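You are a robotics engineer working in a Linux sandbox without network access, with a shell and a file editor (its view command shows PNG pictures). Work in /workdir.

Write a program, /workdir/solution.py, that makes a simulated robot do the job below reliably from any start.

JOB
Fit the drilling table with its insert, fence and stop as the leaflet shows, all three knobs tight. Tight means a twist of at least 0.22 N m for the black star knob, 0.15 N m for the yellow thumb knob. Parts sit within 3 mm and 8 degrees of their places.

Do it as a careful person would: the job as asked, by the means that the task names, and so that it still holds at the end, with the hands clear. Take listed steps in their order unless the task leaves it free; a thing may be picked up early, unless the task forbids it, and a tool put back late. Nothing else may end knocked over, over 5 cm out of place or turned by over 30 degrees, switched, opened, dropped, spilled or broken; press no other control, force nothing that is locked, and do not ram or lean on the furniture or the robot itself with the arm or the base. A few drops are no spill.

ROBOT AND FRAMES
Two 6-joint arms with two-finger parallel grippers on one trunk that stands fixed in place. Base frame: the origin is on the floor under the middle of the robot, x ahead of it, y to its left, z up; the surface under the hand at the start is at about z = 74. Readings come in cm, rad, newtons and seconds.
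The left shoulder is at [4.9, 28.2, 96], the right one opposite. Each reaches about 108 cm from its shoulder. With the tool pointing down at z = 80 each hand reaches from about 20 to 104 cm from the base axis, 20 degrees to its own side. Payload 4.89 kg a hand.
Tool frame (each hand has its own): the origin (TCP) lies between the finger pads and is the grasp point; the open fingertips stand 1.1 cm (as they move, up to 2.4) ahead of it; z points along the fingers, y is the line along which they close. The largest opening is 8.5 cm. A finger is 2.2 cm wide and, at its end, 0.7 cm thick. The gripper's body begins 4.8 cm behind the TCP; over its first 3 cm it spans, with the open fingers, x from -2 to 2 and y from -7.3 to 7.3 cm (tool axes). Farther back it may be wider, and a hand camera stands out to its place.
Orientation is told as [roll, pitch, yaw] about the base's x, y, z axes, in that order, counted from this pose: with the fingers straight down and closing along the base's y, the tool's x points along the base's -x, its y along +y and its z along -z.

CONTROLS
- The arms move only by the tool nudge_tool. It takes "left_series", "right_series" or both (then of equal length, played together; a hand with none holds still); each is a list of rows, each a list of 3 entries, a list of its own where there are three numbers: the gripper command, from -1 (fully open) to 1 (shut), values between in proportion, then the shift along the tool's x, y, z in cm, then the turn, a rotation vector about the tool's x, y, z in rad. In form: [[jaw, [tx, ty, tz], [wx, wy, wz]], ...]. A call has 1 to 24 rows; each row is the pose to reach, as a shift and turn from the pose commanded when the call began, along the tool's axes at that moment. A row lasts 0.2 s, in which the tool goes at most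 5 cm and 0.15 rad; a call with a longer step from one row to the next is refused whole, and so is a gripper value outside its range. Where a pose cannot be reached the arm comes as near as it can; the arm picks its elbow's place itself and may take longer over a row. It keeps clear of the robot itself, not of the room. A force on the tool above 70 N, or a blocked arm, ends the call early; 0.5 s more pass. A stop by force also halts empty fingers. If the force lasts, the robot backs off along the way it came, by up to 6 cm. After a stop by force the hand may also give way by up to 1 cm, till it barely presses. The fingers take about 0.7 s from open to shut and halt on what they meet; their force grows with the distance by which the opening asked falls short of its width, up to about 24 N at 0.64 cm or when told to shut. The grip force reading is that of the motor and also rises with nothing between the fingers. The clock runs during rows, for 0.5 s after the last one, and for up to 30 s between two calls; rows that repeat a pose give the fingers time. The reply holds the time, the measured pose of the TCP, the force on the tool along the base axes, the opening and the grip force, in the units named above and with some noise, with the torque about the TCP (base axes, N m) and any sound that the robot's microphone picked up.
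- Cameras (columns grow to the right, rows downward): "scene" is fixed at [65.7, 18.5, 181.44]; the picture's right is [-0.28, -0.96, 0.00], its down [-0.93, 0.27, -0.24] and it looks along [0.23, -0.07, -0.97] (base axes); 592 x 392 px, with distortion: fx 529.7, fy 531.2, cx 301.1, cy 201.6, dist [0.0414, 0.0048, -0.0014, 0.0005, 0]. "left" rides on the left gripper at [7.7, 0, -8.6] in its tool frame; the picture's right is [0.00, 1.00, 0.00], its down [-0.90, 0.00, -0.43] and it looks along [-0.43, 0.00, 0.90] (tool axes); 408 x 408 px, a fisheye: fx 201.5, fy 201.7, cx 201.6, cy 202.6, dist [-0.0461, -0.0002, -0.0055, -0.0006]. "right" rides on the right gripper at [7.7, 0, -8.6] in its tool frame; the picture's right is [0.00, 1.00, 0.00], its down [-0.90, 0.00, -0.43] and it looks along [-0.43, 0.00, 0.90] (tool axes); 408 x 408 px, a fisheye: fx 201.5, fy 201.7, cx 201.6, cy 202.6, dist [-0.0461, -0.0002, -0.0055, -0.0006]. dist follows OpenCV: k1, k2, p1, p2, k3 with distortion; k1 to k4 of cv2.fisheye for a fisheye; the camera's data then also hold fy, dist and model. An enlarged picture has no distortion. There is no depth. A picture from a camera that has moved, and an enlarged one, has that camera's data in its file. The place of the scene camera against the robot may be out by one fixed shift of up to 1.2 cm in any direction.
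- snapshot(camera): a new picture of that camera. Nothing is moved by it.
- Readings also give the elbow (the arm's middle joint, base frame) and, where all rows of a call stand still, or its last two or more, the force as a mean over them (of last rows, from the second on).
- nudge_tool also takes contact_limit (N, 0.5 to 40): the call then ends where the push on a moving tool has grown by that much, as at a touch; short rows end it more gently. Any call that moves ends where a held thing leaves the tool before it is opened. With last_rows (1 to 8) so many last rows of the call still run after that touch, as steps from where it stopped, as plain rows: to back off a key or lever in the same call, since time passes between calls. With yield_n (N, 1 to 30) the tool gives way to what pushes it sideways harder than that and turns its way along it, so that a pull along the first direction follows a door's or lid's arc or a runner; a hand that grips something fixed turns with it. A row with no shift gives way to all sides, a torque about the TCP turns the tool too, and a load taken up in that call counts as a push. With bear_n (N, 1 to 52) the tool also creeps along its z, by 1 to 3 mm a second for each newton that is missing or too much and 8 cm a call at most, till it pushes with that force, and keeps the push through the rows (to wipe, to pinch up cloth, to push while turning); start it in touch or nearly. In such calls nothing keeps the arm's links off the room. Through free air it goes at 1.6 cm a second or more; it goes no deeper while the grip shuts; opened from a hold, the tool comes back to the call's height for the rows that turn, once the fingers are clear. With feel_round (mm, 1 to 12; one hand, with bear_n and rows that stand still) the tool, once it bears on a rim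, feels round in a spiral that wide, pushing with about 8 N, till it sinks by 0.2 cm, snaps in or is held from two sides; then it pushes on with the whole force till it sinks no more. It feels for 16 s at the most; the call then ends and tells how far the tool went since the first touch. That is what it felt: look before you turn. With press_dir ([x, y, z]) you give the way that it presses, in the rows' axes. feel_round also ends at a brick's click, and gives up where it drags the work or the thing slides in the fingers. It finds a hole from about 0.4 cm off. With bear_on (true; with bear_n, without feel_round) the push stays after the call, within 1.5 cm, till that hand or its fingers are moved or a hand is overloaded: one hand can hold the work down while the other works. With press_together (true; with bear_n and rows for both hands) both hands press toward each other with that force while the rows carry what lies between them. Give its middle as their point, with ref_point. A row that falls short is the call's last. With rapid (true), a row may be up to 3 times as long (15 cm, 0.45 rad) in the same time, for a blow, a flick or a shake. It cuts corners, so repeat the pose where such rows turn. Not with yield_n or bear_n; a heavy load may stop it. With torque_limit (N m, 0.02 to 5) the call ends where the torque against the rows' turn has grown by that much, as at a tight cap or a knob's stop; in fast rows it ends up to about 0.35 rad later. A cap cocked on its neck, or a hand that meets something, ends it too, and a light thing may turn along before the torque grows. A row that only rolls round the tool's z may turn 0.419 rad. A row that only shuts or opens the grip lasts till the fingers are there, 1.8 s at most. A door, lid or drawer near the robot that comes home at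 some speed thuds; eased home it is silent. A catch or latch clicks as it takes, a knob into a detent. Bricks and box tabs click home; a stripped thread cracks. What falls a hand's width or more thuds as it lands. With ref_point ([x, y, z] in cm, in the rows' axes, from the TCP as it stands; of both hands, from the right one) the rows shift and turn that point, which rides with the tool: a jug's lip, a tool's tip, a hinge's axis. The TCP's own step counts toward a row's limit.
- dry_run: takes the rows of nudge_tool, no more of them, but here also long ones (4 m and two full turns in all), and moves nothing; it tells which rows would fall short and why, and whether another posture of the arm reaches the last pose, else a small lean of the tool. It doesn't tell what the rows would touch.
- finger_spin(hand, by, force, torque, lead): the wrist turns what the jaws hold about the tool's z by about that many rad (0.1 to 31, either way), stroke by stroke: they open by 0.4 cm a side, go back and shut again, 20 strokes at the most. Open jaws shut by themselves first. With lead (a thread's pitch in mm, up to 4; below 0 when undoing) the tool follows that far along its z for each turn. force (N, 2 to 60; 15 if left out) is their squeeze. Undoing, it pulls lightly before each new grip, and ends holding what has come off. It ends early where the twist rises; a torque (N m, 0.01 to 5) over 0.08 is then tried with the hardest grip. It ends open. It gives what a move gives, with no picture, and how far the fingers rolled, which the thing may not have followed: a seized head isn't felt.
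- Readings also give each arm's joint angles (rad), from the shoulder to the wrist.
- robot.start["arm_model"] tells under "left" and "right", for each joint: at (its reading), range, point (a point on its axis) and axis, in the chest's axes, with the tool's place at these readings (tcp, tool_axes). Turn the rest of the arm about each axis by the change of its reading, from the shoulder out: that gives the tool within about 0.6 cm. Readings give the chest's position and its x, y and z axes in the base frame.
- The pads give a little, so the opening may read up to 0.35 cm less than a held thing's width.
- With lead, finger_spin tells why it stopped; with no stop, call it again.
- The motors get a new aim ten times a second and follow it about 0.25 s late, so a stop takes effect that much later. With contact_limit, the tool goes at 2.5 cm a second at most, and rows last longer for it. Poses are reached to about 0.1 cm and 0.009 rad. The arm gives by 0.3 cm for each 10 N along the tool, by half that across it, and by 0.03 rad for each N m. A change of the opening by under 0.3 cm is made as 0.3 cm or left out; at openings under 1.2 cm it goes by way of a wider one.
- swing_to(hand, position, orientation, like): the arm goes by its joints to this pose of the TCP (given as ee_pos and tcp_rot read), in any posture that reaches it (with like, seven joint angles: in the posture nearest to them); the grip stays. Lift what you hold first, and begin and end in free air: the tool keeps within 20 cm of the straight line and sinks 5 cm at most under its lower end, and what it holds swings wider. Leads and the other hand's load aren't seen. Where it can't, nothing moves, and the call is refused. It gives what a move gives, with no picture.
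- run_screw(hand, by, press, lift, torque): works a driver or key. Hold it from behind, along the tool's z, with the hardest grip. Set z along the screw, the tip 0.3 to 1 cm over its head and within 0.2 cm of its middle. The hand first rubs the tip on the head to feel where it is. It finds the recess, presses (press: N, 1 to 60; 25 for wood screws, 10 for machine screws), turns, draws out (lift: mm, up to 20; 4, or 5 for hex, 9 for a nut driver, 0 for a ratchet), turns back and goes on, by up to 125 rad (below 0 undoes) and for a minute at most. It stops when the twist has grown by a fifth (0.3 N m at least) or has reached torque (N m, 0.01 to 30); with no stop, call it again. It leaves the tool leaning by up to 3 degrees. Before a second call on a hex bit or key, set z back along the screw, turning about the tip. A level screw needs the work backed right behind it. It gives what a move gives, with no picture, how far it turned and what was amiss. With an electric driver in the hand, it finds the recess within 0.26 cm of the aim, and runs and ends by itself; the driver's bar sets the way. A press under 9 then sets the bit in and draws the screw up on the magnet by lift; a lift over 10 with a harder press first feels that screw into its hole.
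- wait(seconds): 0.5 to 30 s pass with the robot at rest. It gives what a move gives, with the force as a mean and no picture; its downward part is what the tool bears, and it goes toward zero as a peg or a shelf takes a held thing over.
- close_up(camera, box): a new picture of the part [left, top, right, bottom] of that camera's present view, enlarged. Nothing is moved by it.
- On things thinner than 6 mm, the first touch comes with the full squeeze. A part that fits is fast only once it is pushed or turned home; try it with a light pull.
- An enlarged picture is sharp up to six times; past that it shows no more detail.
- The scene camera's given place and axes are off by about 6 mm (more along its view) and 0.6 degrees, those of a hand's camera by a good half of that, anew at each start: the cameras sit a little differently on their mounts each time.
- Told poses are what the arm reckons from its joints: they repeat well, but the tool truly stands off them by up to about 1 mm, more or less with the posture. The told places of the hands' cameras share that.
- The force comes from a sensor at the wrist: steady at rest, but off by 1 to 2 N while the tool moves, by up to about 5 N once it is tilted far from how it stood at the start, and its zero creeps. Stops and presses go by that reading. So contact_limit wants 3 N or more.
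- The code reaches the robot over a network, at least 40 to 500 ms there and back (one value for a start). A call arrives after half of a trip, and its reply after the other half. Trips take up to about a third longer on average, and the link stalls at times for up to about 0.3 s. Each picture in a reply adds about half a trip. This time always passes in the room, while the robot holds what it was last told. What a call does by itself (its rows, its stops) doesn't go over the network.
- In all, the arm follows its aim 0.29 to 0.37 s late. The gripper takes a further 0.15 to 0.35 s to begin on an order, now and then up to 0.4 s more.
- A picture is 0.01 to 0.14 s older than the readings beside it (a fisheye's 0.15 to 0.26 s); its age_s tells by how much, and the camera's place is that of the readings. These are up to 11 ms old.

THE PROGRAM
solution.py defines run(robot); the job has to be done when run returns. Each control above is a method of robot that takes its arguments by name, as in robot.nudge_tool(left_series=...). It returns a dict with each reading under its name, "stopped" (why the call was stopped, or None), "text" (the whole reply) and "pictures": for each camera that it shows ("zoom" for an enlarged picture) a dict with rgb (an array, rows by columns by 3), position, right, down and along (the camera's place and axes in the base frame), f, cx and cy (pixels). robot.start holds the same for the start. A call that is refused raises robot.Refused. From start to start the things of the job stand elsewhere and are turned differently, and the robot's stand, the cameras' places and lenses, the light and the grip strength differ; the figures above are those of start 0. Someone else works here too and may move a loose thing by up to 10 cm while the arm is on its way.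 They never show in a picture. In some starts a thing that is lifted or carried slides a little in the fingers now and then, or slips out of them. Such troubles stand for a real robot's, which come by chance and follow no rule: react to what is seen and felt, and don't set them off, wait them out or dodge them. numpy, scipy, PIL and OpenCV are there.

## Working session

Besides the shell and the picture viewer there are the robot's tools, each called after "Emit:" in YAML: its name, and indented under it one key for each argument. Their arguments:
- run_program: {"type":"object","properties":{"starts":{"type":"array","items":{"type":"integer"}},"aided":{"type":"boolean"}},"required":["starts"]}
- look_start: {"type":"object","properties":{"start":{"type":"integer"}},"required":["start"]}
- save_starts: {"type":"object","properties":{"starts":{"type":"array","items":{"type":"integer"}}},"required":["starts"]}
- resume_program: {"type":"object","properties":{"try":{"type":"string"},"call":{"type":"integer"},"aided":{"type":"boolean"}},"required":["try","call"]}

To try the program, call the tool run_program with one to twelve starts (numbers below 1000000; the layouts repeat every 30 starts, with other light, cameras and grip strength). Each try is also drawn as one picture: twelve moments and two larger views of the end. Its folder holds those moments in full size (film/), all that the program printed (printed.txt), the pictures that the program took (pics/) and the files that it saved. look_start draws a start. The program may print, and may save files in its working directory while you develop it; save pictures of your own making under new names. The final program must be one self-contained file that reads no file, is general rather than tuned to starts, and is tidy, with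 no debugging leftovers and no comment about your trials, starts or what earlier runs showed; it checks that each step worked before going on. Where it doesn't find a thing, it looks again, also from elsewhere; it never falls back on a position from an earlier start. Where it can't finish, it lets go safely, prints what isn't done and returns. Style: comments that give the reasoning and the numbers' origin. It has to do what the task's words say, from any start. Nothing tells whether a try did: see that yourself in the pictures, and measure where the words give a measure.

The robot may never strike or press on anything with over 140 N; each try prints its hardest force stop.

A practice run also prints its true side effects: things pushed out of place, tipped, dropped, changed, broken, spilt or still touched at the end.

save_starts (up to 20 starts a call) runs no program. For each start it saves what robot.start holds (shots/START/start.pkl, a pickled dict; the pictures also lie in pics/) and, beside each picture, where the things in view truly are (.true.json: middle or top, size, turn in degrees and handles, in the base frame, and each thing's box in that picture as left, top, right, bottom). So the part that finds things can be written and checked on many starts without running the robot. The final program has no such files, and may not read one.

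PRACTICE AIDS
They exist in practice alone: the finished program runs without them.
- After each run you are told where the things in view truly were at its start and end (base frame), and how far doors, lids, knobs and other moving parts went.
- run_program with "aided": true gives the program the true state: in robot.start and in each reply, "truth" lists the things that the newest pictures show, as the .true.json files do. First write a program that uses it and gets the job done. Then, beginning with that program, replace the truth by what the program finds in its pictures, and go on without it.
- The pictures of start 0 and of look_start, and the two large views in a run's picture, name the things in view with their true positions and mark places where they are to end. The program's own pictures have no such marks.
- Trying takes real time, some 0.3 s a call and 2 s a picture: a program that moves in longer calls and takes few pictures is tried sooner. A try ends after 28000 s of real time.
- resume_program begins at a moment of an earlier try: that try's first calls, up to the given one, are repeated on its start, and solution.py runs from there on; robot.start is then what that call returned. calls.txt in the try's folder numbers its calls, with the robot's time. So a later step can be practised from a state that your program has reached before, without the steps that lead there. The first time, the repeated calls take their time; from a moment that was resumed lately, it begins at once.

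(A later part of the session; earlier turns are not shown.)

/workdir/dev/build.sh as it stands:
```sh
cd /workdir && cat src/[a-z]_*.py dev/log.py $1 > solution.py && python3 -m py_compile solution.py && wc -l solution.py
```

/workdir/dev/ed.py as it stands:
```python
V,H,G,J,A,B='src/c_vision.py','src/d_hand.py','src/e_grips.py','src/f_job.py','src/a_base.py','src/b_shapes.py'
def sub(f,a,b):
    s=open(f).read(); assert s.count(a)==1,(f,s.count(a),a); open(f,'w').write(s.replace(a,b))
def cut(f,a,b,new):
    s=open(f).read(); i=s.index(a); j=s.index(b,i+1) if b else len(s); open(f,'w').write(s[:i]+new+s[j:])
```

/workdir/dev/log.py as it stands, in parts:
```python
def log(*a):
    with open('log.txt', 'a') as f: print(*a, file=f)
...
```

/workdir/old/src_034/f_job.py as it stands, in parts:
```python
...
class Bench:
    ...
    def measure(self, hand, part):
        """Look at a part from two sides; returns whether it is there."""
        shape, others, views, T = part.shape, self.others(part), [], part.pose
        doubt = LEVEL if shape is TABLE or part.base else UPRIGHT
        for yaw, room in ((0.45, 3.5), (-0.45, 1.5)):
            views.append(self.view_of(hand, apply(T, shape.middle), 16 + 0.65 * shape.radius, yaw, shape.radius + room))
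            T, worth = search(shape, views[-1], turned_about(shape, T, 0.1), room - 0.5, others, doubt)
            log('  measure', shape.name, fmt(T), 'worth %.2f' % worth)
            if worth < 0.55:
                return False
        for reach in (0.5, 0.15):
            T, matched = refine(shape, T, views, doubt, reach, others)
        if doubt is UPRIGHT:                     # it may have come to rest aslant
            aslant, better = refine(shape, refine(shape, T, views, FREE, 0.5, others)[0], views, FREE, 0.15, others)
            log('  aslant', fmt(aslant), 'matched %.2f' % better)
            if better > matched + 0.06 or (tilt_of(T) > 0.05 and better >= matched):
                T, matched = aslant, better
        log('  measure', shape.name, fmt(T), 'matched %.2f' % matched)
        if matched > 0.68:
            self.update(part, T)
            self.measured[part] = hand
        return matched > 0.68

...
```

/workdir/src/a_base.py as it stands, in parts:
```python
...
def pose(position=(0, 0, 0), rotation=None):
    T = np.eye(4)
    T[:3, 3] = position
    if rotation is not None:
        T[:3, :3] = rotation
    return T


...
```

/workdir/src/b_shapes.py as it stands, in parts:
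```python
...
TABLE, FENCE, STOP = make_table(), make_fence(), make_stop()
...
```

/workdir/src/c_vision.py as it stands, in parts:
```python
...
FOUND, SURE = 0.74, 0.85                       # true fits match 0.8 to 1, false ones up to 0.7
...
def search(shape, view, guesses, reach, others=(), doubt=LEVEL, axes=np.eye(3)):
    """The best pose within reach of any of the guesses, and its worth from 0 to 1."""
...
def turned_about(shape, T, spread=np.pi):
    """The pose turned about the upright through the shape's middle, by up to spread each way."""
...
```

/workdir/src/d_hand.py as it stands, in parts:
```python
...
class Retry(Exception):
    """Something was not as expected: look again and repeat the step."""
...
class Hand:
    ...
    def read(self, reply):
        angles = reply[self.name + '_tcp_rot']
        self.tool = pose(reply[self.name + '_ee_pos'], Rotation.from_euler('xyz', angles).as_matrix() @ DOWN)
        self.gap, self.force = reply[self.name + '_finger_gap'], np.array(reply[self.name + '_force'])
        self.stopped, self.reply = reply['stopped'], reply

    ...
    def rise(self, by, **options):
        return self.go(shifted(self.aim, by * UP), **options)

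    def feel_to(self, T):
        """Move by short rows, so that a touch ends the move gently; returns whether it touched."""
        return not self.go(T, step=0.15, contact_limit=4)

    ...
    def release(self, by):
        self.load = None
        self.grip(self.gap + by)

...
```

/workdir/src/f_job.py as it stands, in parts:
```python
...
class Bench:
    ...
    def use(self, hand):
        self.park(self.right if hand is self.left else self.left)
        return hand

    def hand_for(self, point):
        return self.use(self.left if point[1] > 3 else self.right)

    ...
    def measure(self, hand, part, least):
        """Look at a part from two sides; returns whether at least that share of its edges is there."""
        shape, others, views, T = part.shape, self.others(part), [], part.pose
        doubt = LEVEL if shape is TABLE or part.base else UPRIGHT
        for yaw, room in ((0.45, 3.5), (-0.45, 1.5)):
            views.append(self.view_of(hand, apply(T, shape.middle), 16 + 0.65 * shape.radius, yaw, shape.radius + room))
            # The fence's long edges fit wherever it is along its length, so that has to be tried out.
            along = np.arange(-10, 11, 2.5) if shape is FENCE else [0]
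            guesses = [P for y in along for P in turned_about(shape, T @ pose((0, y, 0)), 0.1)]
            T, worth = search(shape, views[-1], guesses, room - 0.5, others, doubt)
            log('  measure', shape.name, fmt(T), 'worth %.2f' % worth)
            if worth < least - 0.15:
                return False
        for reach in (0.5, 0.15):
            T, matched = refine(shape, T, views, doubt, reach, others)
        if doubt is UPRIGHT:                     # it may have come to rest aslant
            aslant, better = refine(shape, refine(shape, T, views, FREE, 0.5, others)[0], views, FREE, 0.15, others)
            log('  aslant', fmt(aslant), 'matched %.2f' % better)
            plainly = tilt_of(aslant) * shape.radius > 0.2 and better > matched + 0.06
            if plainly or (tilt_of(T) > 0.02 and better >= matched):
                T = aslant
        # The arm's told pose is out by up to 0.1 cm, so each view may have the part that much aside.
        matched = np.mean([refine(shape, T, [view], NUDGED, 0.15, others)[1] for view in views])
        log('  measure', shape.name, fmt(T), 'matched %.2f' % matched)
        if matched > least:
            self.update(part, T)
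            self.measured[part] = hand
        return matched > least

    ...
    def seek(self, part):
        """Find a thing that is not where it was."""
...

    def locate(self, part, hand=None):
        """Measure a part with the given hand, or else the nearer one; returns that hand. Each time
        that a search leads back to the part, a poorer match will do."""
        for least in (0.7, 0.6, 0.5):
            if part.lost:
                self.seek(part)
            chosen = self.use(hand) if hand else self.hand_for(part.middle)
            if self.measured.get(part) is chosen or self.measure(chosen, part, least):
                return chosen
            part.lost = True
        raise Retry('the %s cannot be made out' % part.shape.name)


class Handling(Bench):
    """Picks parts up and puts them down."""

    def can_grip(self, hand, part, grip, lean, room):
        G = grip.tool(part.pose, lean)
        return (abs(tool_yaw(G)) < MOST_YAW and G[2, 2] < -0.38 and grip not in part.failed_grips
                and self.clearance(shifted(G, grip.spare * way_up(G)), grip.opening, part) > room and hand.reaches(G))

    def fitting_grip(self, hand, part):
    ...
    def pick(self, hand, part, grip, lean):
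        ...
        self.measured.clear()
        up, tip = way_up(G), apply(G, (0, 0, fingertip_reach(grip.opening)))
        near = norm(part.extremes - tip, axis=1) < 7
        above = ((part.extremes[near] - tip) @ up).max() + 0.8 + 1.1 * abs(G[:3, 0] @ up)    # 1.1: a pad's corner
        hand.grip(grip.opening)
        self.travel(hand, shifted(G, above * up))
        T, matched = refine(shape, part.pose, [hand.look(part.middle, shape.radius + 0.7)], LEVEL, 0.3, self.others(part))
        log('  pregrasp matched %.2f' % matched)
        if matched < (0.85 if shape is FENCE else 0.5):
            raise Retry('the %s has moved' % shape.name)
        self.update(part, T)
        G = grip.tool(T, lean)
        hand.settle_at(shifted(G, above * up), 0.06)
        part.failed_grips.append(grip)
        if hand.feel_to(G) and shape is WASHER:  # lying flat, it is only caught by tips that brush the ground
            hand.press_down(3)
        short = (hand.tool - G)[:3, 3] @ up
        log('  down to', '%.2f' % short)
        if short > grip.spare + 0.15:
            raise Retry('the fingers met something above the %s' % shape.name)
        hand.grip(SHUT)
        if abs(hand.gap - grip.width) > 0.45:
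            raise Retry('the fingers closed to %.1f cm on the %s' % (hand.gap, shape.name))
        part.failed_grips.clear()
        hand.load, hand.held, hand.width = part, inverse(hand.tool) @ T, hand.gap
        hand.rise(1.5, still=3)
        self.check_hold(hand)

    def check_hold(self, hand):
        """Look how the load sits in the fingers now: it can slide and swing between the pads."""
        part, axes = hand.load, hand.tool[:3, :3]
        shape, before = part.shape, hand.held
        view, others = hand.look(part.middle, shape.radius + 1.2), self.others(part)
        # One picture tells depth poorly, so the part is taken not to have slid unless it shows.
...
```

```bash
cd /workdir && awk '/^pick stop/{f=1} f' runs/041_start104/log.txt | grep -v '^    \(left\|right\)\|update\|  twist\|hold \|aslant\|find \|  seek' | cut -c1-150 | head -150
```

```text
pick stop yaw -0.07 lean 0.00 tilt -0.00
  pregrasp matched 1.00
  down to -0.01
   TRUTH #545 fence stop [88.3, 47.7, 79.0] -94.0 0
   TRUTH #547 fence stop [66.3, 10.8, 87.2] -90.0 0
   TRUTH #548 fence stop [66.3, 10.8, 83.1] -90.0 0
  base matched 0.77 [ 0.07  0.06 -0.  ] -0.008
   TRUTH #551 fence stop [66.9, 10.7, 82.0] -90.0 0
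   TRUTH #554 fence stop [67.0, 10.8, 79.3] -90.0 0
  lowered stop 0 left -0.02
  measure fence [68.2   7.37 76.5 ] yaw 0.005 tilt 0.000 worth 0.65
  measure fence [68.22  7.25 76.5 ] yaw 0.007 tilt 0.000 worth 0.72
  measure fence [68.21  7.29 76.5 ] yaw 0.005 tilt 0.000 matched 0.66
  make out fence [69.36  7.45 74.5 ] yaw -0.011 tilt 0.126 [71.35  7.51 76.86] from [69.2  7.6 76.5] [68.5  7.8 76.3] worth 0.56
  make out fence [68.22  7.36 76.5 ] yaw -0.001 tilt 0.004 [70.48  7.36 78.59] from [70.3 -0.8 76.5] [68.1  2.7 80.1] worth 0.70
  make out fence [68.23  7.65 76.43] yaw 0.002 tilt 0.007 [70.49  7.67 78.53] from [70.8 15.9 76.5] [68.1 15.2 82.8] worth 0.68
  make out fence [68.12  7.06 76.67] yaw 0.005 tilt 0.011 [70.39  7.05 78.76] from [71.  -2.8 76.5] [69.   3.8 77.9] worth 0.75
  measure fence [68.21  6.29 76.66] yaw -0.001 tilt 0.000 worth 0.70
  measure fence [68.22  4.12 76.66] yaw 0.000 tilt 0.000 worth 0.68
  measure fence [68.22  4.12 76.66] yaw -0.001 tilt 0.000 matched 0.60
  measure stop [68.25 10.82 76.53] yaw -0.001 tilt 0.000 worth 0.83
  measure stop [68.25 10.77 76.58] yaw -0.009 tilt 0.000 worth 0.85
  measure stop [68.21 10.8  76.63] yaw 0.004 tilt 0.000 matched 0.76
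PLACE stop [-0.01  3.18 -0.23] tilt 0.000 askew 0.005
rescue stop cost 0.14 lean 0.00 6 to tilt 0.00
pick stop yaw 1.58 lean 0.00 tilt -0.00
  pregrasp matched 0.79
  down to 0.02
   TRUTH #648 fence stop [67.0, 10.8, 80.8] -90.0 0
   TRUTH #651 fence stop [58.9, 46.0, 87.1] -94.0 1
   TRUTH #652 fence stop [58.9, 46.0, 78.0] -94.0 1
   TRUTH #655 fence stop [58.9, 46.0, 77.5] -95.0 0
   TRUTH #656 fence stop [58.9, 46.0, 76.6] -95.0 0
  set down [60.02 46.05 73.87] yaw -0.074 tilt 0.004 left -0.13
  measure fence [68.17  7.4  76.66] yaw 0.004 tilt 0.000 worth 0.70
  measure fence [68.16  7.19 76.66] yaw 0.008 tilt 0.000 worth 0.74
  measure fence [68.16  7.18 76.66] yaw 0.005 tilt 0.000 matched 0.67
  make out fence [69.31  7.03 74.57] yaw 0.003 tilt 0.115 [71.32  7.03 76.92] from [69.2  7.2 76.5] [68.4  7.7 77. ] worth 0.57
  make out fence [68.19  7.34 76.51] yaw -0.001 tilt 0.006 [70.46  7.33 78.6 ] from [70.2 -0.8 76.5] [68.2  2.7 79.9] worth 0.73
  make out fence [69.26  7.3  74.64] yaw -0.007 tilt 0.136 [71.22  7.36 77.02] from [70.9 15.7 76.5] [67.1 11.6 83.4] worth 0.58
  measure fence [68.19  7.35 76.5 ] yaw 0.005 tilt 0.000 worth 0.56
  measure fence [68.22  7.25 76.5 ] yaw 0.007 tilt 0.000 worth 0.70
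  measure fence [68.21  7.27 76.5 ] yaw 0.006 tilt 0.000 matched 0.63
  measure stop [60.15 45.96 73.87] yaw -0.077 tilt 0.000 worth 0.92
  measure stop [60.15 45.85 73.88] yaw -0.079 tilt 0.000 worth 0.97
  measure stop [60.09 45.9  74.01] yaw -0.078 tilt 0.000 matched 0.95
PLACE stop [-7.9  35.17 -2.69] tilt 0.000 askew 0.084
pick stop yaw -0.08 lean 0.00 tilt -0.00
  pregrasp matched 0.90
  down to 0.02
   TRUTH #741 fence stop [66.3, 10.7, 86.7] -90.0 3
   TRUTH #742 fence stop [66.4, 10.7, 82.7] -89.0 2
  base matched 0.78 [ 0.06  0.08 -0.  ] -0.011
  lowered stop 0 left -0.05
  measure fence [68.23  7.34 76.5 ] yaw 0.005 tilt 0.000 worth 0.64
  measure fence [68.17  7.25 76.49] yaw 0.006 tilt 0.000 worth 0.73
  measure fence [68.18  7.27 76.49] yaw 0.006 tilt 0.000 matched 0.69
  make out fence [69.19  7.11 74.79] yaw 0.002 tilt 0.107 [71.22  7.11 77.12] from [69.2  7.6 76.5] [68.5  7.9 76.2] worth 0.58
  make out fence [68.2   7.34 76.5 ] yaw -0.002 tilt 0.006 [70.47  7.34 78.58] from [70.2 -0.8 76.5] [68.   2.8 79.9] worth 0.71
  make out fence [68.25  7.29 76.4 ] yaw 0.008 tilt 0.007 [70.51  7.29 78.5 ] from [70.8 16.1 76.5] [68.1 15.  83. ] worth 0.73
  make out fence [68.21  7.33 76.53] yaw -0.001 tilt 0.004 [70.47  7.34 78.63] from [71.  -2.8 76.5] [69.1  3.9 77.8] worth 0.74
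  measure fence [68.26  7.36 76.53] yaw -0.002 tilt 0.000 worth 0.58
  measure fence [68.18  7.26 76.53] yaw 0.007 tilt 0.000 worth 0.68
  measure fence [68.19  7.26 76.53] yaw 0.007 tilt 0.000 matched 0.65
  measure stop [68.23 10.86 76.52] yaw 0.006 tilt 0.000 worth 0.85
  measure stop [68.22 10.76 76.54] yaw -0.021 tilt 0.000 worth 0.73
  measure stop [68.18 10.78 76.64] yaw -0.006 tilt 0.000 matched 0.71
PLACE stop [ 0.02  0.02 -0.09] tilt 0.000 askew 0.013
SPOIL
  measure fence [68.22  7.34 76.53] yaw -0.001 tilt 0.000 worth 0.73
  measure fence [6.818e+01 2.000e-02 7.653e+01] yaw 0.003 tilt 0.000 worth 0.63
  measure fence [6.819e+01 2.000e-02 7.653e+01] yaw 0.005 tilt 0.000 matched 0.50
  make out fence [68.28  8.29 76.48] yaw -0.023 tilt 0.091 [70.51  8.43 78.61] from [68.9  8.2 76.5] [68.2  8.2 77. ] worth 0.57
  make out fence [69.43  8.   74.28] yaw -0.008 tilt 0.135 [71.39  8.02 76.66] from [70.3 -0.8 76.5] [68.5  3.9 78.9] worth 0.54
  make out fence [67.65  8.09 78.53] yaw -0.064 tilt 0.252 [69.93  8.47 80.58] from [70.5 16.6 76.5] [68.2 13.4 80.7] worth 0.57
  make out fence [70.24  7.48 76.63] yaw -3.093 tilt 0.479 [69.18  7.15 79.51] from [70.8 -2.8 76.5] [69.   4.4 77.8] worth 0.50
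  make out fence [68.19  8.24 76.41] yaw -0.003 tilt 0.018 [70.47  8.26 78.49] from [59.9  8.8 76.5] [68.   8.5 77.1] worth 0.65
  make out fence [68.23  7.84 76.42] yaw -0.012 tilt 0.049 [70.49  7.91 78.52] from [69.8 14.  76.5] [68.3  8.1 76.6] worth 0.62
  make out fence [67.78  7.51 78.06] yaw -0.051 tilt 0.220 [70.07  7.86 80.1 ] from [69.2 19.2 76.5] [69.  13.1 79.1] worth 0.55
  make out fence [68.17  7.82 76.5 ] yaw -0.013 tilt 0.043 [70.44  7.88 78.59] from [66.1 12.2 76.5] [68.2  8.5 76.6] worth 0.62
  make out fence [68.22  7.33 76.36] yaw 0.006 tilt 0.007 [70.49  7.34 78.44] from [69.5  3.8 76.5] [68.   8.1 77.4] worth 0.00
  make out fence [68.3   7.7  76.47] yaw -0.006 tilt 0.038 [70.51  7.74 78.62] from [66.3 14.5 76.5] [68.4  8.3 76.2] worth 0.59
  make out fence [68.16  9.06 76.61] yaw 0.002 tilt 0.006 [70.43  9.05 78.69] from [66.3 -3.1 76.5] [68.9  4.2 77.7] worth 0.59
  make out fence [68.24  7.88 76.46] yaw -0.014 tilt 0.064 [70.48  7.98 78.58] from [71.8 12.5 76.5] [68.3  8.1 76.4] worth 0.65
  make out fence [ 41.73 -27.2   78.76] yaw -0.222 tilt 0.381 [ 44.41 -27.18  80.29] from [ 49.5 -22.5  76.5] [ 38.5 -23.3  82.5] worth 0.42
  make out fence [68.24  7.78 76.44] yaw -0.010 tilt 0.049 [70.48  7.86 78.56] from [69.8 10.6 76.5] [68.1  8.3 76.9] worth 0.61
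  make out fence [67.98  8.44 77.39] yaw -0.038 tilt 0.169 [70.26  8.7  79.46] from [67.7 20.9 76.5] [68.9 13.8 79.3] worth 0.58
  make out fence [68.36  8.72 76.92] yaw -0.025 tilt 0.116 [70.42  8.82 79.22] from [71.1 19.7 76.5] [68.9 14.2 79.8] worth 0.66
  measure fence [68.2   7.51 76.75] yaw -0.026 tilt 0.116 worth 0.45
  measure fence [68.17  8.   76.75] yaw -0.014 tilt 0.116 worth 0.53
  measure fence [68.13  7.96 76.75] yaw -0.019 tilt 0.116 matched 0.53
  make out fence [68.22  7.32 76.37] yaw 0.005 tilt 0.006 [70.5   7.33 78.46] from [69.1  7.1 76.5] [68.4  7.9 76.6] worth 0.75
  make out fence [68.21  7.37 76.48] yaw -0.001 tilt 0.002 [70.48  7.37 78.57] from [70.2 -0.8 76.5] [68.4  3.5 79.4] worth 0.72
  make out fence [67.87  7.44 77.51] yaw -0.036 tilt 0.146 [70.16  7.66 79.57] from [70.9 15.7 76.5] [69.3 14.9 80.2] worth 0.60
  make out fence [67.93  7.5  77.52] yaw -0.037 tilt 0.156 [70.2   7.74 79.59] from [71.4 17.8 76.5] [68.8 14.3 81.4] worth 0.64
  make out fence [68.22  7.37 76.47] yaw -0.002 tilt 0.007 [70.49  7.37 78.55] from [71.9 -3.4 76.5] [69.2  3.6 77.8] worth 0.73
  measure fence [68.21  7.35 76.36] yaw 0.001 tilt 0.000 worth 0.74
  measure fence [68.24  7.36 76.36] yaw -0.000 tilt 0.000 worth 0.70
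  measure fence [68.23  7.34 76.36] yaw 0.000 tilt 0.000 matched 0.73
  measure thumb knob [ 96.71 -31.88  74.73] yaw 0.551 tilt 0.000 worth 0.84
  measure thumb knob [ 96.77 -31.98  74.74] yaw 0.558 tilt 0.000 worth 0.78
  measure thumb knob [ 96.63 -31.93  74.89] yaw 0.559 tilt 0.000 matched 0.82
PLACE thumb knob [ 28.39 -42.78  -6.87] tilt 0.000 askew 0.000
pick thumb knob yaw 0.56 lean 0.00 tilt -0.00
  pregrasp matched 0.86
  down to 0.02
   TRUTH #1166 yellow thumb knob [96.6, -31.9, 77.8] -89.0 1
   TRUTH #1168 yellow thumb knob [68.1, 10.8, 85.7] -119.0 1
  base matched 0.78 [-0.02 -0.04  0.  ] 0.000
   TRUTH #1172 yellow thumb knob [68.2, 10.7, 84.6] -119.0 0
   TRUTH #1173 fence washer [71.5, -2.7, 78.1] -89.0 0
   TRUTH #1173 yellow thumb knob [68.2, 10.8, 83.9] -119.0 0
  lowered thumb knob 0 left 0.12
  measure fence [68.22  7.35 76.36] yaw 0.000 tilt 0.000 worth 0.73
  measure fence [68.24  7.29 76.36] yaw 0.000 tilt 0.000 worth 0.72
  measure fence [68.23  7.33 76.36] yaw -0.000 tilt 0.000 matched 0.72
  measure thumb knob [68.17 10.86 82.46] yaw 0.007 tilt 0.000 worth 0.95
  measure thumb knob [68.22 10.87 82.48] yaw 0.009 tilt 0.000 worth 0.84
  measure thumb knob [68.2  10.87 82.46] yaw 0.006 tilt 0.000 matched 0.89
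PLACE thumb knob [-0.04  0.03  0.7 ] tilt 0.000 askew 0.000
   TRUTH #1193 yellow thumb knob [68.2, 10.8, 83.6] -59.0 0
  spin t=2651 [68.16 10.78 86.28] 17.802 7 None
  spin t=2714 [68.19 10.87 86.06] 15.708 6 None
   TRUTH #1195 yellow thumb knob [68.1, 10.8, 83.3] -152.0 0
   STOP #1195 finger_spin the twist at the wrist rose to the torque asked for
  spin t=2749 [68.16 10.82 86.11] 4.468 4 the twist at the wrist rose to the torque asked for
  measure fence [68.18  7.37 76.36] yaw 0.002 tilt 0.000 worth 0.76
  measure fence [68.23 -1.27 76.36] yaw 0.002 tilt 0.000 worth 0.77
  measure fence [68.21 -1.25 76.36] yaw 0.002 tilt 0.000 matched 0.61
  make out fence [68.19  7.31 76.37] yaw 0.008 tilt 0.006 [70.46  7.32 78.46] from [69.   6.9 76.5] [68.3  8.  76.6] worth 0.77
  make out fence [68.21  7.37 76.41] yaw 0.000 tilt 0.002 [70.48  7.37 78.51] from [70.5 -0.8 76.5] [68.1  3.1 79.9] worth 0.74
  make out fence [68.2   7.31 76.37] yaw 0.008 tilt 0.002 [70.46  7.33 78.47] from [70.8 15.9 76.5] [67.9 15.2 83.3] worth 0.73
  make out fence [68.23  7.36 76.42] yaw 0.000 tilt 0.006 [70.49  7.37 78.52] from [71.  -2.8 76.5] [69.   3.9 77.8] worth 0.75
  measure fence [68.16  7.35 76.36] yaw 0.003 tilt 0.000 worth 0.74
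  measure fence [68.22 -1.17 76.36] yaw 0.002 tilt 0.000 worth 0.72
  measure fence [68.2  -1.15 76.36] yaw 0.001 tilt 0.000 matched 0.58
  make out fence [68.01  8.52 76.15] yaw 0.005 tilt 0.296 [70.76  8.68 77.53] from [69.   7.1 76.5] [69.6  7.6 75. ] worth 0.40
  make out fence [68.22  7.38 76.41] yaw -0.001 tilt 0.006 [70.48  7.39 78.51] from [70.3 -0.8 76.5] [68.   2.9 80. ] worth 0.73
  make out fence [68.25  7.51 76.29] yaw -0.000 tilt 0.026 [70.51  7.56 78.39] from [70.7 16.3 76.5] [68.1 15.2 82.9] worth 0.69
  make out fence [68.22  7.36 76.42] yaw -0.001 tilt 0.005 [70.48  7.37 78.53] from [70.9 -2.7 76.5] [68.8  3.5 78.2] worth 0.75
  measure fence [68.17  7.35 76.43] yaw 0.002 tilt 0.000 worth 0.72
  measure fence [68.2  -1.19 76.43] yaw 0.003 tilt 0.000 worth 0.77
  measure fence [68.19 -1.22 76.43] yaw 0.003 tilt 0.000 matched 0.58
  measure thumb knob [68.11 10.89 81.9 ] yaw 0.430 tilt 0.000 worth 0.95
  measure thumb knob [68.22 10.83 81.8 ] yaw 0.444 tilt 0.000 worth 0.89
  measure thumb knob [68.1  10.88 81.98] yaw 0.445 tilt 0.000 matched 0.88
PLACE thumb knob [-0.06  8.6   0.15] tilt 0.000 askew 0.000
RETRY the thumb knob is not down and tight (0.29 N m)
  measure fence [68.21  7.26 76.43] yaw 0.007 tilt 0.000 worth 0.71
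  measure fence [68.21  7.28 76.43] yaw 0.006 tilt 0.000 worth 0.69
```

```bash
cd /workdir && grep 'SPOIL\|RETRY\|pregrasp\|^pick\|measure fence.*matched\|make out' runs/041_start103/log.txt | cut -c1-150 | head -90
```

```text
SPOIL
RETRY the table does not look the same from all sides
SPOIL
pick insert yaw 0.20 lean 0.00 tilt -0.00
  pregrasp matched 0.99
  measure fence [93.74 40.82 74.84] yaw 0.197 tilt 0.000 matched 1.00
SPOIL fence -4.674948367294317
pick fence yaw 1.77 lean 0.00 tilt -0.00
  pregrasp matched 0.62
RETRY the fence has moved
  measure fence [93.74 40.82 74.82] yaw 0.197 tilt 0.000 matched 1.00
SPOIL fence -7.707769453653313
pick fence yaw 1.77 lean 0.00 tilt -0.00
  pregrasp matched 0.54
RETRY the fence has moved
  measure fence [93.76 40.85 74.8 ] yaw 0.197 tilt 0.000 matched 0.98
pick fence yaw 1.77 lean 0.00 tilt -0.00
  pregrasp matched 1.00
  measure fence [68.14  6.34 76.42] yaw 0.116 tilt 0.000 matched 0.98
SPOIL
pick washer yaw -0.00 lean 0.00 tilt -0.00
  pregrasp matched 0.96
SPOIL
pick washer yaw -0.00 lean 0.20 tilt -0.20
  pregrasp matched 0.99
pick star knob yaw 0.47 lean 0.00 tilt -0.00
  pregrasp matched 0.83
pick star knob yaw 0.47 lean 0.10 tilt -0.10
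  pregrasp matched 0.84
SPOIL
  measure fence [68.06  6.16 76.5 ] yaw 0.116 tilt 0.000 matched 0.71
pick stop yaw 0.20 lean 0.00 tilt -0.00
  pregrasp matched 1.00
  measure fence [68.04  6.19 76.5 ] yaw 0.117 tilt 0.000 matched 0.75
SPOIL
  measure fence [68.13  6.13 76.5 ] yaw 0.113 tilt 0.000 matched 0.75
pick thumb knob yaw 0.47 lean 0.00 tilt -0.00
  pregrasp matched 0.91
  measure fence [69.02 -2.05 76.5 ] yaw 0.115 tilt 0.000 matched 0.66
  make out fence [68.04  6.23 76.41] yaw 0.115 tilt 0.004 [70.29  6.49 78.5 ] from [67.   7.2 76.5] [68.3  7.  75.8] worth 0.81
  make out fence [68.05  6.21 76.4 ] yaw 0.117 tilt 0.004 [70.3   6.47 78.5 ] from [68.6  4.7 76.5] [68.1  7.1 76.4] worth 0.79
  make out fence [66.87  4.74 76.42] yaw 0.031 tilt 0.250 [69.53  5.   77.95] from [69.8 -1.1 76.5] [68.4  5.3 75.5] worth 0.33
  make out fence [67.51  6.23 78.05] yaw 0.046 tilt 0.208 [69.73  6.77 80.12] from [69.  15.4 76.5] [66.3 11.1 83.5] worth 0.63
  make out fence [67.99  7.05 76.51] yaw 0.101 tilt 0.052 [70.21  7.38 78.63] from [72.6 -2.9 76.5] [68.7  0.9 80.3] worth 0.68
  make out fence [69.23  6.68 74.58] yaw 0.110 tilt 0.183 [71.06  6.9  77.05] from [ 88.5 -14.1  76.5] [71.5  1.2 75. ] worth 0.64
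  measure fence [69.09 -2.36 76.4 ] yaw 0.115 tilt 0.000 matched 0.65
pick thumb knob yaw 0.01 lean 0.00 tilt -0.00
  pregrasp matched 0.87
RETRY the fence has moved
  measure fence [68.3   6.45 76.4 ] yaw 0.113 tilt 0.000 matched 0.78
pick thumb knob yaw 0.04 lean 0.00 tilt -0.00
  pregrasp matched 0.91
  measure fence [69.25 -1.89 76.4 ] yaw 0.117 tilt 0.000 matched 0.67
  make out fence [68.19  6.56 76.4 ] yaw 0.119 tilt 0.003 [70.44  6.82 78.5 ] from [67.1  7.5 76.5] [68.   7.6 76.5] worth 0.81
  make out fence [68.17  6.56 76.4 ] yaw 0.119 tilt 0.004 [70.42  6.82 78.49] from [68.9  4.6 76.5] [68.1  7.5 76.5] worth 0.79
  make out fence [67.97  7.65 76.46] yaw 0.069 tilt 0.299 [69.51  7.84 79.13] from [69.9 -0.7 76.5] [68.4  2.1 80. ] worth 0.39
  make out fence [64.37  1.37 84.77] yaw -0.180 tilt 0.327 [67.16  0.98 86.05] from [68.9 15.9 76.5] [65.5 11.8 85.4] worth 0.37
  make out fence [69.74  7.   73.77] yaw 0.122 tilt 0.206 [71.52  7.15 76.28] from [72.5 -2.3 76.5] [68.8  2.7 79.2] worth 0.63
  make out fence [69.25  6.78 73.67] yaw 0.114 tilt 0.116 [71.24  7.05 76.02] from [ 88.9 -13.9  76.5] [71.7  2.5 75. ] worth 0.61
  measure fence [69.22 -1.81 76.4 ] yaw 0.116 tilt 0.000 matched 0.65
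pick thumb knob yaw -0.00 lean 0.00 tilt -0.00
  pregrasp matched 0.87
RETRY the fence has moved
  measure fence [68.4   6.79 76.4 ] yaw 0.117 tilt 0.000 matched 0.75
pick thumb knob yaw 0.04 lean 0.00 tilt -0.00
  pregrasp matched 0.93
  measure fence [69.31 -1.57 76.4 ] yaw 0.123 tilt 0.000 matched 0.63
  make out fence [68.21  6.86 76.41] yaw 0.123 tilt 0.004 [70.46  7.14 78.5 ] from [67.2  7.7 76.5] [68.1  7.9 76.4] worth 0.82
  make out fence [68.19  6.87 76.4 ] yaw 0.123 tilt 0.005 [70.44  7.16 78.49] from [69.2  4.6 76.5] [68.1  7.6 76.7] worth 0.78
  make out fence [68.3   6.78 76.43] yaw 0.119 tilt 0.004 [70.55  7.06 78.53] from [69.9 -0.3 76.5] [68.6  5.9 75.4] worth 0.77
  make out fence [67.67  6.85 78.11] yaw 0.054 tilt 0.216 [69.91  7.42 80.15] from [68.9 16.  76.5] [66.2 11.8 83.8] worth 0.63
  make out fence [68.32  6.73 76.25] yaw 0.130 tilt 0.030 [70.57  6.96 78.35] from [72.6 -2.2 76.5] [69.2  3.3 78. ] worth 0.81
  make out fence [69.42  7.52 73.3 ] yaw 0.096 tilt 0.147 [71.37  7.87 75.66] from [ 88.7 -13.8  76.5] [71.7  1.6 75. ] worth 0.00
  measure fence [69.38 -2.13 76.4 ] yaw 0.122 tilt 0.000 matched 0.73
pick thumb knob yaw -0.00 lean 0.00 tilt -0.00
  pregrasp matched 0.90
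RETRY the fence has moved
  measure fence [68.38  7.04 76.4 ] yaw 0.123 tilt 0.000 matched 0.77
pick thumb knob yaw 0.04 lean 0.00 tilt -0.00
  pregrasp matched 0.91
  measure fence [68.36  7.07 76.4 ] yaw 0.126 tilt 0.000 matched 0.78
  measure fence [68.31  7.08 76.4 ] yaw 0.129 tilt 0.000 matched 0.78
SPOIL
```

```bash
cd /workdir && awk '/RETRY the thumb knob is not down/{c++} c==2' runs/041_start104/log.txt | grep -A14 -m1 '^pick' | cut -c1-150; echo; for d in runs/034*; do grep 'measure \(fence\|table\).*matched' $d/log.txt | awk '{printf "%s%s ", substr($2,1,1), $NF}'; echo; done; echo; for d in runs/034_start6[01]; do awk '/^pick/{n=$2} /^    (left|right)/{p=l; l=$0} /hold fits/{if(n) print n, p, "->", l; n=""}' $d/log.txt | sed 's/t=[^F]*F/F/g' | cut -c1-150; done
```

```text
pick thumb knob yaw 0.36 lean 0.00 tilt -0.00
    left t=3770.8 [68.42 10.85 90.45] F [ 0.1 -0.1  0.8] gap 3.81  
    left t=3773.3 [68.22 10.89 88.36] F [-0.2 -0.5  0.8] gap 3.81  
    left t=3774.9 [68.25 10.89 87.71] F [-0.1  0.   1.1] gap 3.81  {'contact_limit': 7}
  pregrasp matched 0.85
  update thumb knob [68.23 10.9  81.81] yaw 0.349 tilt 0.000 by [ 0.017  0.037 -0.   ]
    left t=3776.0 [68.24 10.89 87.71] F [-0.2  0.2  1.4] gap 3.81  
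    left t=3780.6 [68.23 10.9  85.01] F [-0.3  0.1  1. ] gap 3.81  {'contact_limit': 4}
  down to 0.02
    left t=3782.5 [68.24 10.89 85.02] F [-1.5 -2.4  1.8] gap 2.74  
   TRUTH #1588 drilling table [65.0, 7.5, 78.1] -90.0 0
   TRUTH #1588 drilling fence [70.4, 7.4, 81.1] -90.0 0
   TRUTH #1588 fence washer [71.5, -2.5, 79.5] -89.0 0
   TRUTH #1588 fence washer [71.5, 17.4, 79.6] -76.0 0
   TRUTH #1588 black star knob [71.5, -2.5, 81.7] -96.0 0

t1.00 t1.00 t1.00 t1.00 t1.00 f0.98 t0.94 f0.92 t0.90 t0.92 t0.93 t0.93 t0.94 t0.93 t0.94 f0.90 f0.88 f0.96 f0.95 f0.96 t0.94 t0.92 
t1.00 t1.00 t1.00 t1.00 f0.99 t0.97 f1.00 t0.90 t0.94 t0.93 t0.93 t0.92 t0.91 t0.91 f0.99 f1.00 f0.90 f0.93 f0.92 t0.95 t0.94 
t1.00 t1.00 t1.00 t1.00 f1.00 t0.94 f0.98 t0.91 t0.94 t0.93 t0.93 t0.92 t0.95 t0.93 t0.93 f0.94 f1.00 f1.00 f1.00 f1.00 t0.95 t0.95 
t1.00 t1.00 t1.00 t1.00 f0.99 t0.97 f0.92 t0.95 t0.96 t0.96 t0.97 t0.96 t0.96 t0.95 f0.95 f0.97 f0.99 f0.98 f0.99 t0.96 t0.97 
t1.00 t1.00 t1.00 t1.00 f1.00 t0.89 f0.99 t0.84 t0.91 t0.89 t0.87 t0.87 t0.88 t0.86 f0.89 f0.98 f0.99 f0.99 f1.00 t0.99 t0.91 
t1.00 t1.00 t1.00 t1.00 f0.97 t0.93 f0.92 t0.93 t0.93 t0.93 t0.94 t0.94 t0.94 t0.93 t0.94 f0.86 f0.85 f0.86 f0.95 f0.97 f0.98 t0.92 t0.91 
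t1.00 t1.00 t1.00 t1.00 f1.00 t0.89 f1.00 t0.88 t0.90 t0.89 t0.89 t0.89 t0.89 t0.89 f0.99 f0.97 f0.99 f1.00 f0.99 t0.91 t0.95 
t1.00 t1.00 t1.00 t1.00 t1.00 f1.00 t0.96 f1.00 t0.93 t0.96 t0.94 t0.95 t0.94 t0.95 t0.96 f0.99 f0.99 f1.00 f0.99 f0.99 t0.95 t0.93 

insert     left F [-1.   0.3  0.4] gap 5.0   ->     left F [ 0.   0.6 -0.6] gap 5.0  
insert     left F [-0.7  0.4  1. ] gap 5.0   ->     left F [-0.4  0.4 -0.3] gap 5.0  
fence     left F [-0.9  0.5  1. ] gap 1.8   ->     left F [-0.9  0.3  1. ] gap 1.8  
washer     right F [-0.1 -0.7  1.2] gap 2.41   ->     right F [-0.4 -0.9  0.9] gap 2.41  
washer     right F [-0.9 -0.7  1. ] gap 2.41   ->     right F [-0.6  0.  -0.4] gap 2.41  
star     right F [-0.7 -0.7  1.5] gap 3.74   ->     right F [-0.3 -1.  -0.3] gap 3.74  
star     right F [-0.5 -1.1  0.7] gap 3.74   ->     right F [-0.7 -1.  -0.2] gap 3.74  
stop     left F [-1.5 -0.2  0.4] gap 3.38   ->     left F [-0.9 -0.2 -1.7] gap 3.38  
thumb     right F [-0.5 -1.2  0. ] gap 2.66   ->     right F [-0.9 -0.9 -0.8] gap 2.66  
insert     left F [-0.3  0.2  1. ] gap 5.0   ->     left F [-0.5  0.   0.1] gap 5.0  
fence     left F [-0.6  0.1  0.8] gap 1.8   ->     left F [-0.8  0.3 -2.2] gap 1.8  
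washer     right F [-0.3 -0.9  0.5] gap 2.4   ->     right F [ 0.4  0.2 -1.2] gap 2.4  
washer     right F [-0.3  0.5  0.1] gap 2.4   ->     right F [-0.4  0.1 -0.5] gap 2.4  
star     right F [-0.3 -0.2  0.6] gap 3.75   ->     right F [-0.5  0.2 -1.1] gap 3.75  
star     right F [-0.2  0.   0.2] gap 3.75   ->     right F [-0.2 -0.7 -0.6] gap 3.75  
stop     left F [-0.9 -0.4  0.6] gap 3.4   ->     left F [-0.9 -0.4 -0.1] gap 3.4  
thumb     right F [-0.4  0.3  0.4] gap 2.73   ->     right F [ 0.   0.2 -1. ] gap 2.73  
```

```bash
cd /workdir && awk '/RETRY the thumb knob is not down/{c++} c==2' runs/041_start104/log.txt | grep -A40 -m1 '^pick' | grep '^    left' | cut -c1-150 | tail -8; for d in runs/03[3-9]* runs/040*; do awk '/^pick/{n=$2} /^    (left|right)/{p=l; l=$0} /hold fits/{if(n) print n, p, "->", l; n=""}' $d/log.txt | python3 -c "
import sys,re
for l in sys.stdin:
    f=[[float(x) for x in m.split()] for m in re.findall(r'F \[([^\]]*)\]',l)]
    if len(f)==2: print(l.split()[0], round(f[0][2]-f[1][2],1))
"; done | sort -k1,1 -k2,2n | awk '{if(!($1 in mn)) mn[$1]=$2; mx[$1]=$2; c[$1]++} END{for(k in mn) print k, c[k], mn[k], mx[k]}'
```

```text
    left t=3773.3 [68.22 10.89 88.36] F [-0.2 -0.5  0.8] gap 3.81  
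    left t=3774.9 [68.25 10.89 87.71] F [-0.1  0.   1.1] gap 3.81  {'contact_limit': 7}
    left t=3776.0 [68.24 10.89 87.71] F [-0.2  0.2  1.4] gap 3.81  
    left t=3780.6 [68.23 10.9  85.01] F [-0.3  0.1  1. ] gap 3.81  {'contact_limit': 4}
    left t=3782.5 [68.24 10.89 85.02] F [-1.5 -2.4  1.8] gap 2.74  
    left t=3784.0 [68.25 10.89 86.44] F [ -0.1   0.1 -11.8] gap 2.74  
    left t=3787.2 [68.26  2.2  87.46] F [  0.2   0.  -11.4] gap 2.74  
    left t=3791.9 [60.04 46.02 87.58] F [ -0.1   0.1 -11.9] gap 2.74  
star 53 -0.4 4.9
insert 75 -0.1 8.3
fence 45 0.0 5.1
washer 75 -0.3 6.4
thumb 38 0.0 3.5
stop 84 -0.1 6.2
```

```bash
cd /workdir && cat > /tmp/e.py <<'EOF'
exec(open('dev/ed.py').read())
sub(J,"""            # The fence's long edges fit wherever it is along its length, so that has to be tried out.
            along = np.arange(-10, 11, 2.5) if shape is FENCE else [0]
            guesses = [P for y in along for P in turned_about(shape, T @ pose((0, y, 0)), 0.1)]
            T, worth = search(shape, views[-1], guesses, room - 0.5, others, doubt)
""","""            T, worth = search(shape, views[-1], turned_about(shape, T, 0.1), room - 0.5, others, doubt)
""")
cut(J,"    def locate(","class Handling",'''    def locate(self, part, hand=None):
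        """Measure a part with the given hand, or else the nearer one; returns that hand. Each time
        that a search leads back to the part, a poorer match will do. The fence's long edges match
        wherever it is along its length, so more is asked of it while it is loose."""
        for least in (SURE if part.shape is FENCE and not part.base else 0.7, 0.6, 0.5):
            if part.base:
                self.locate(part.base, hand)
            if part.lost:
                self.seek(part)
            chosen = self.use(hand) if hand else self.hand_for(part.middle)
            if self.measured.get(part) is chosen or self.measure(chosen, part, least):
                return chosen
            part.lost = not part.base
        raise Retry('the %s cannot be made out' % part.shape.name)


''')
sub(J,"matched < (0.85 if shape is FENCE else 0.5)","matched < (SURE if shape is FENCE else 0.5)")
sub(J,"""        part.failed_grips.append(grip)
        if hand.feel_to(G)""","""        part.failed_grips.append(grip)
        idle = hand.force[2]
        if hand.feel_to(G)""")
sub(J,"""        hand.rise(1.5, still=3)
        self.check_hold(hand)
""","""        hand.rise(1.5, still=3)
        log('  weight %.1f' % (idle - hand.force[2]))
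        if idle - hand.force[2] > 7:             # the fence weighs under 3 N, the table 9 and more
            hand.rise(-1.5)
            hand.release(0.8)
            raise Retry('the %s is fast to the table' % shape.name)
        self.check_hold(hand)
""")
EOF
python3 /tmp/e.py
for d in runs/03[3-9]* runs/040*; do python3 - $d/log.txt <<'EOF'
import sys,re
n=None;h=[]
for l in open(sys.argv[1]):
    if l.startswith('pick'): n=l.split()[1]; idle=None
    m=re.match(r'    (left|right).*F \[([^\]]*)\]',l)
    if m:
        f=float(m[2].split()[2])
        if n and idle is None and "'contact_limit': 4" in l: idle=h[-1]
        h.append(f)
    if 'hold fits' in l and n and idle is not None: print(n, round(idle-h[-1],1)); n=None
EOF
done | sort -k1,1 -k2,2n | awk '{if(!($1 in mn)) mn[$1]=$2; mx[$1]=$2; c[$1]++; s[$1]+=$2} END{for(k in mn) print k, c[k], mn[k], s[k]/c[k], mx[k]}'
```

```text
star 53 -0.3 0.664151 1.2
insert 75 -0.3 0.790667 1.9
fence 45 -0.2 2.44444 3.4
washer 75 -0.6 0.624 1.9
thumb 38 -0.6 0.539474 1.5
stop 84 -0.2 0.85119 2.3
```

```bash
cd /workdir && sed -i 's/# the fence weighs under 3 N, the table 9 and more/# the fence weighs 2.5 N, the table with its parts 12/' src/f_job.py && sh dev/build.sh dev/x7.py
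```

```text
1676 solution.py
```

Emit:
run_program:
  starts: [103,104,105,106]
  aided: true

```text
start 103: the program ran to its end; ended at 1745 s after 763 calls; force stops 0; side effects: none; picture: runs/042_start103/film.png
truly, at the start (base frame, cm): drilling table middle [85.9, 8.2, 76.7], turned -84.0 degrees; drilling insert middle [89.6, 32.8, 75.6], turned -79.0 degrees; drilling fence middle [96.0, 41.2, 78.1], turned -79.0 degrees; fence stop middle [87.1, 46.6, 77.5], turned -79.0 degrees; fence washer middle [90.0, -12.9, 75.8], turned -93.0 degrees; fence washer middle [97.0, -13.3, 75.8], turned -93.0 degrees; black star knob middle [96.5, -21.3, 76.9], turned -93.0 degrees; black star knob middle [90.2, -26.4, 76.9], turned -93.0 degrees; yellow thumb knob middle [95.9, -32.8, 76.3], turned -93.0 degrees; fence board middle [91.7, 40.4, 74.4], turned -79.0 degrees
truly, at the end (base frame, cm): drilling table middle [86.0, 8.2, 76.7], turned -84.0 degrees; drilling insert middle [82.0, 7.8, 75.8], turned -84.0 degrees; drilling fence middle [91.3, 8.7, 79.7], turned -84.0 degrees; fence stop middle [87.5, 11.9, 79.3], turned -84.0 degrees; fence washer middle [91.4, 18.9, 78.1], turned -94.0 degrees; fence washer middle [93.5, -1.0, 78.1], turned -95.0 degrees; black star knob middle [93.5, -1.0, 80.3], turned -157.0 degrees; black star knob middle [91.4, 18.9, 80.3], turned -156.0 degrees; yellow thumb knob middle [88.6, 12.0, 83.3], turned -155.0 degrees
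Trying again: the table does not look the same from all sides
Trying again: the fence has moved
Trying again: the fence has moved

start 104: the program ran to its end; ended at 696 s after 385 calls; force stops 0; side effects: none; picture: runs/042_start104/film.png
truly, at the start (base frame, cm): drilling table middle [88.8, 8.0, 76.7], turned -89.0 degrees; drilling insert middle [87.2, 33.7, 75.6], turned -94.0 degrees; drilling fence middle [95.5, 40.2, 78.1], turned -94.0 degrees; fence stop middle [88.3, 47.7, 77.5], turned -94.0 degrees; fence washer middle [89.0, -12.7, 75.8], turned -88.0 degrees; fence washer middle [96.0, -12.5, 75.8], turned -88.0 degrees; black star knob middle [96.2, -20.5, 76.9], turned -88.0 degrees; black star knob middle [90.4, -26.2, 76.9], turned -88.0 degrees; yellow thumb knob middle [96.6, -32.0, 76.3], turned -88.0 degrees
truly, at the end (base frame, cm): drilling table middle [65.0, 7.6, 76.7], turned -89.0 degrees; drilling insert middle [61.0, 7.6, 75.8], turned -89.0 degrees; drilling fence middle [89.7, 33.9, 78.1], turned -97.0 degrees; fence stop middle [78.7, 52.2, 76.2], turned -125.0 degrees; fence washer middle [89.0, -12.7, 75.8], turned -88.0 degrees; fence washer middle [96.0, -12.5, 75.8], turned -88.0 degrees; black star knob middle [96.2, -20.5, 76.9], turned -88.0 degrees; black star knob middle [90.4, -26.2, 76.9], turned -88.0 degrees; yellow thumb knob middle [96.6, -32.0, 76.3], turned -88.0 degrees
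Trying again: the fence has moved
Trying again: the fence has moved
Trying again: the fence slipped out of the fingers
Trying again: the fence slipped out of the fingers
Stopped: the fence was not found again. Not done: fence, left washer, right washer, left star knob, right star knob, stop, thumb knob, table back in its place.

start 105: the program ran to its end; ended at 1568 s after 726 calls; force stops 0; side effects: none; picture: runs/042_start105/film.png
truly, at the start (base frame, cm): drilling table middle [89.1, 7.9, 76.7], turned -88.0 degrees; drilling insert middle [86.5, 33.5, 75.6], turned -89.0 degrees; drilling fence middle [94.3, 40.5, 78.1], turned -89.0 degrees; fence stop middle [86.5, 47.5, 77.5], turned -89.0 degrees; fence washer middle [89.5, -12.1, 75.8], turned -92.0 degrees; fence washer middle [96.5, -12.3, 75.8], turned -92.0 degrees; black star knob middle [96.1, -20.3, 76.9], turned -92.0 degrees; black star knob middle [89.9, -25.6, 76.9], turned -92.0 degrees; yellow thumb knob middle [95.7, -31.8, 76.3], turned -92.0 degrees; knob board middle [92.6, -22.2, 74.8], turned -92.0 degrees
truly, at the end (base frame, cm): drilling table middle [89.2, 8.0, 76.7], turned -88.0 degrees; drilling insert middle [85.2, 7.8, 75.8], turned -88.0 degrees; drilling fence middle [94.5, 8.2, 79.7], turned -88.0 degrees; fence stop middle [90.9, 11.5, 79.3], turned -88.0 degrees; fence washer middle [96.1, -1.8, 78.1], turned -93.0 degrees; fence washer middle [95.3, 18.2, 78.1], turned -94.0 degrees; black star knob middle [96.1, -1.8, 80.3], turned -157.0 degrees; black star knob middle [95.3, 18.2, 80.3], turned -155.0 degrees; yellow thumb knob middle [92.1, 11.6, 83.3], turned -155.0 degrees
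Trying again: the fence has moved
Trying again: the fence has moved

start 106: the program ran to its end; ended at 1674 s after 745 calls; force stops 0; side effects: none; picture: runs/042_start106/film.png
truly, at the start (base frame, cm): drilling table middle [86.1, 7.4, 76.7], turned -92.0 degrees; drilling insert middle [84.9, 34.2, 75.6], turned -105.0 degrees; drilling fence middle [94.3, 38.8, 78.1], turned -105.0 degrees; fence stop middle [88.8, 47.6, 77.5], turned -105.0 degrees; fence washer middle [89.4, -12.4, 75.8], turned -92.0 degrees; fence washer middle [96.4, -12.6, 75.8], turned -92.0 degrees; black star knob middle [96.2, -20.6, 76.9], turned -92.0 degrees; black star knob middle [90.0, -25.9, 76.9], turned -92.0 degrees; yellow thumb knob middle [95.8, -32.1, 76.3], turned -92.0 degrees
truly, at the end (base frame, cm): drilling table middle [86.3, 7.3, 76.7], turned -92.0 degrees; drilling insert middle [82.4, 7.4, 75.8], turned -92.0 degrees; drilling fence middle [91.7, 7.1, 79.7], turned -92.0 degrees; fence stop middle [88.5, 10.6, 79.3], turned -92.0 degrees; fence washer middle [92.4, -3.0, 78.1], turned -93.0 degrees; fence washer middle [93.2, 17.0, 78.1], turned -93.0 degrees; black star knob middle [93.2, 17.0, 80.3], turned -156.0 degrees; black star knob middle [92.4, -3.0, 80.3], turned -156.0 degrees; yellow thumb knob middle [89.6, 10.6, 83.3], turned -155.0 degrees
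Trying again: the table does not look the same from all sides
Trying again: the fence has moved
Trying again: the fence has moved
```

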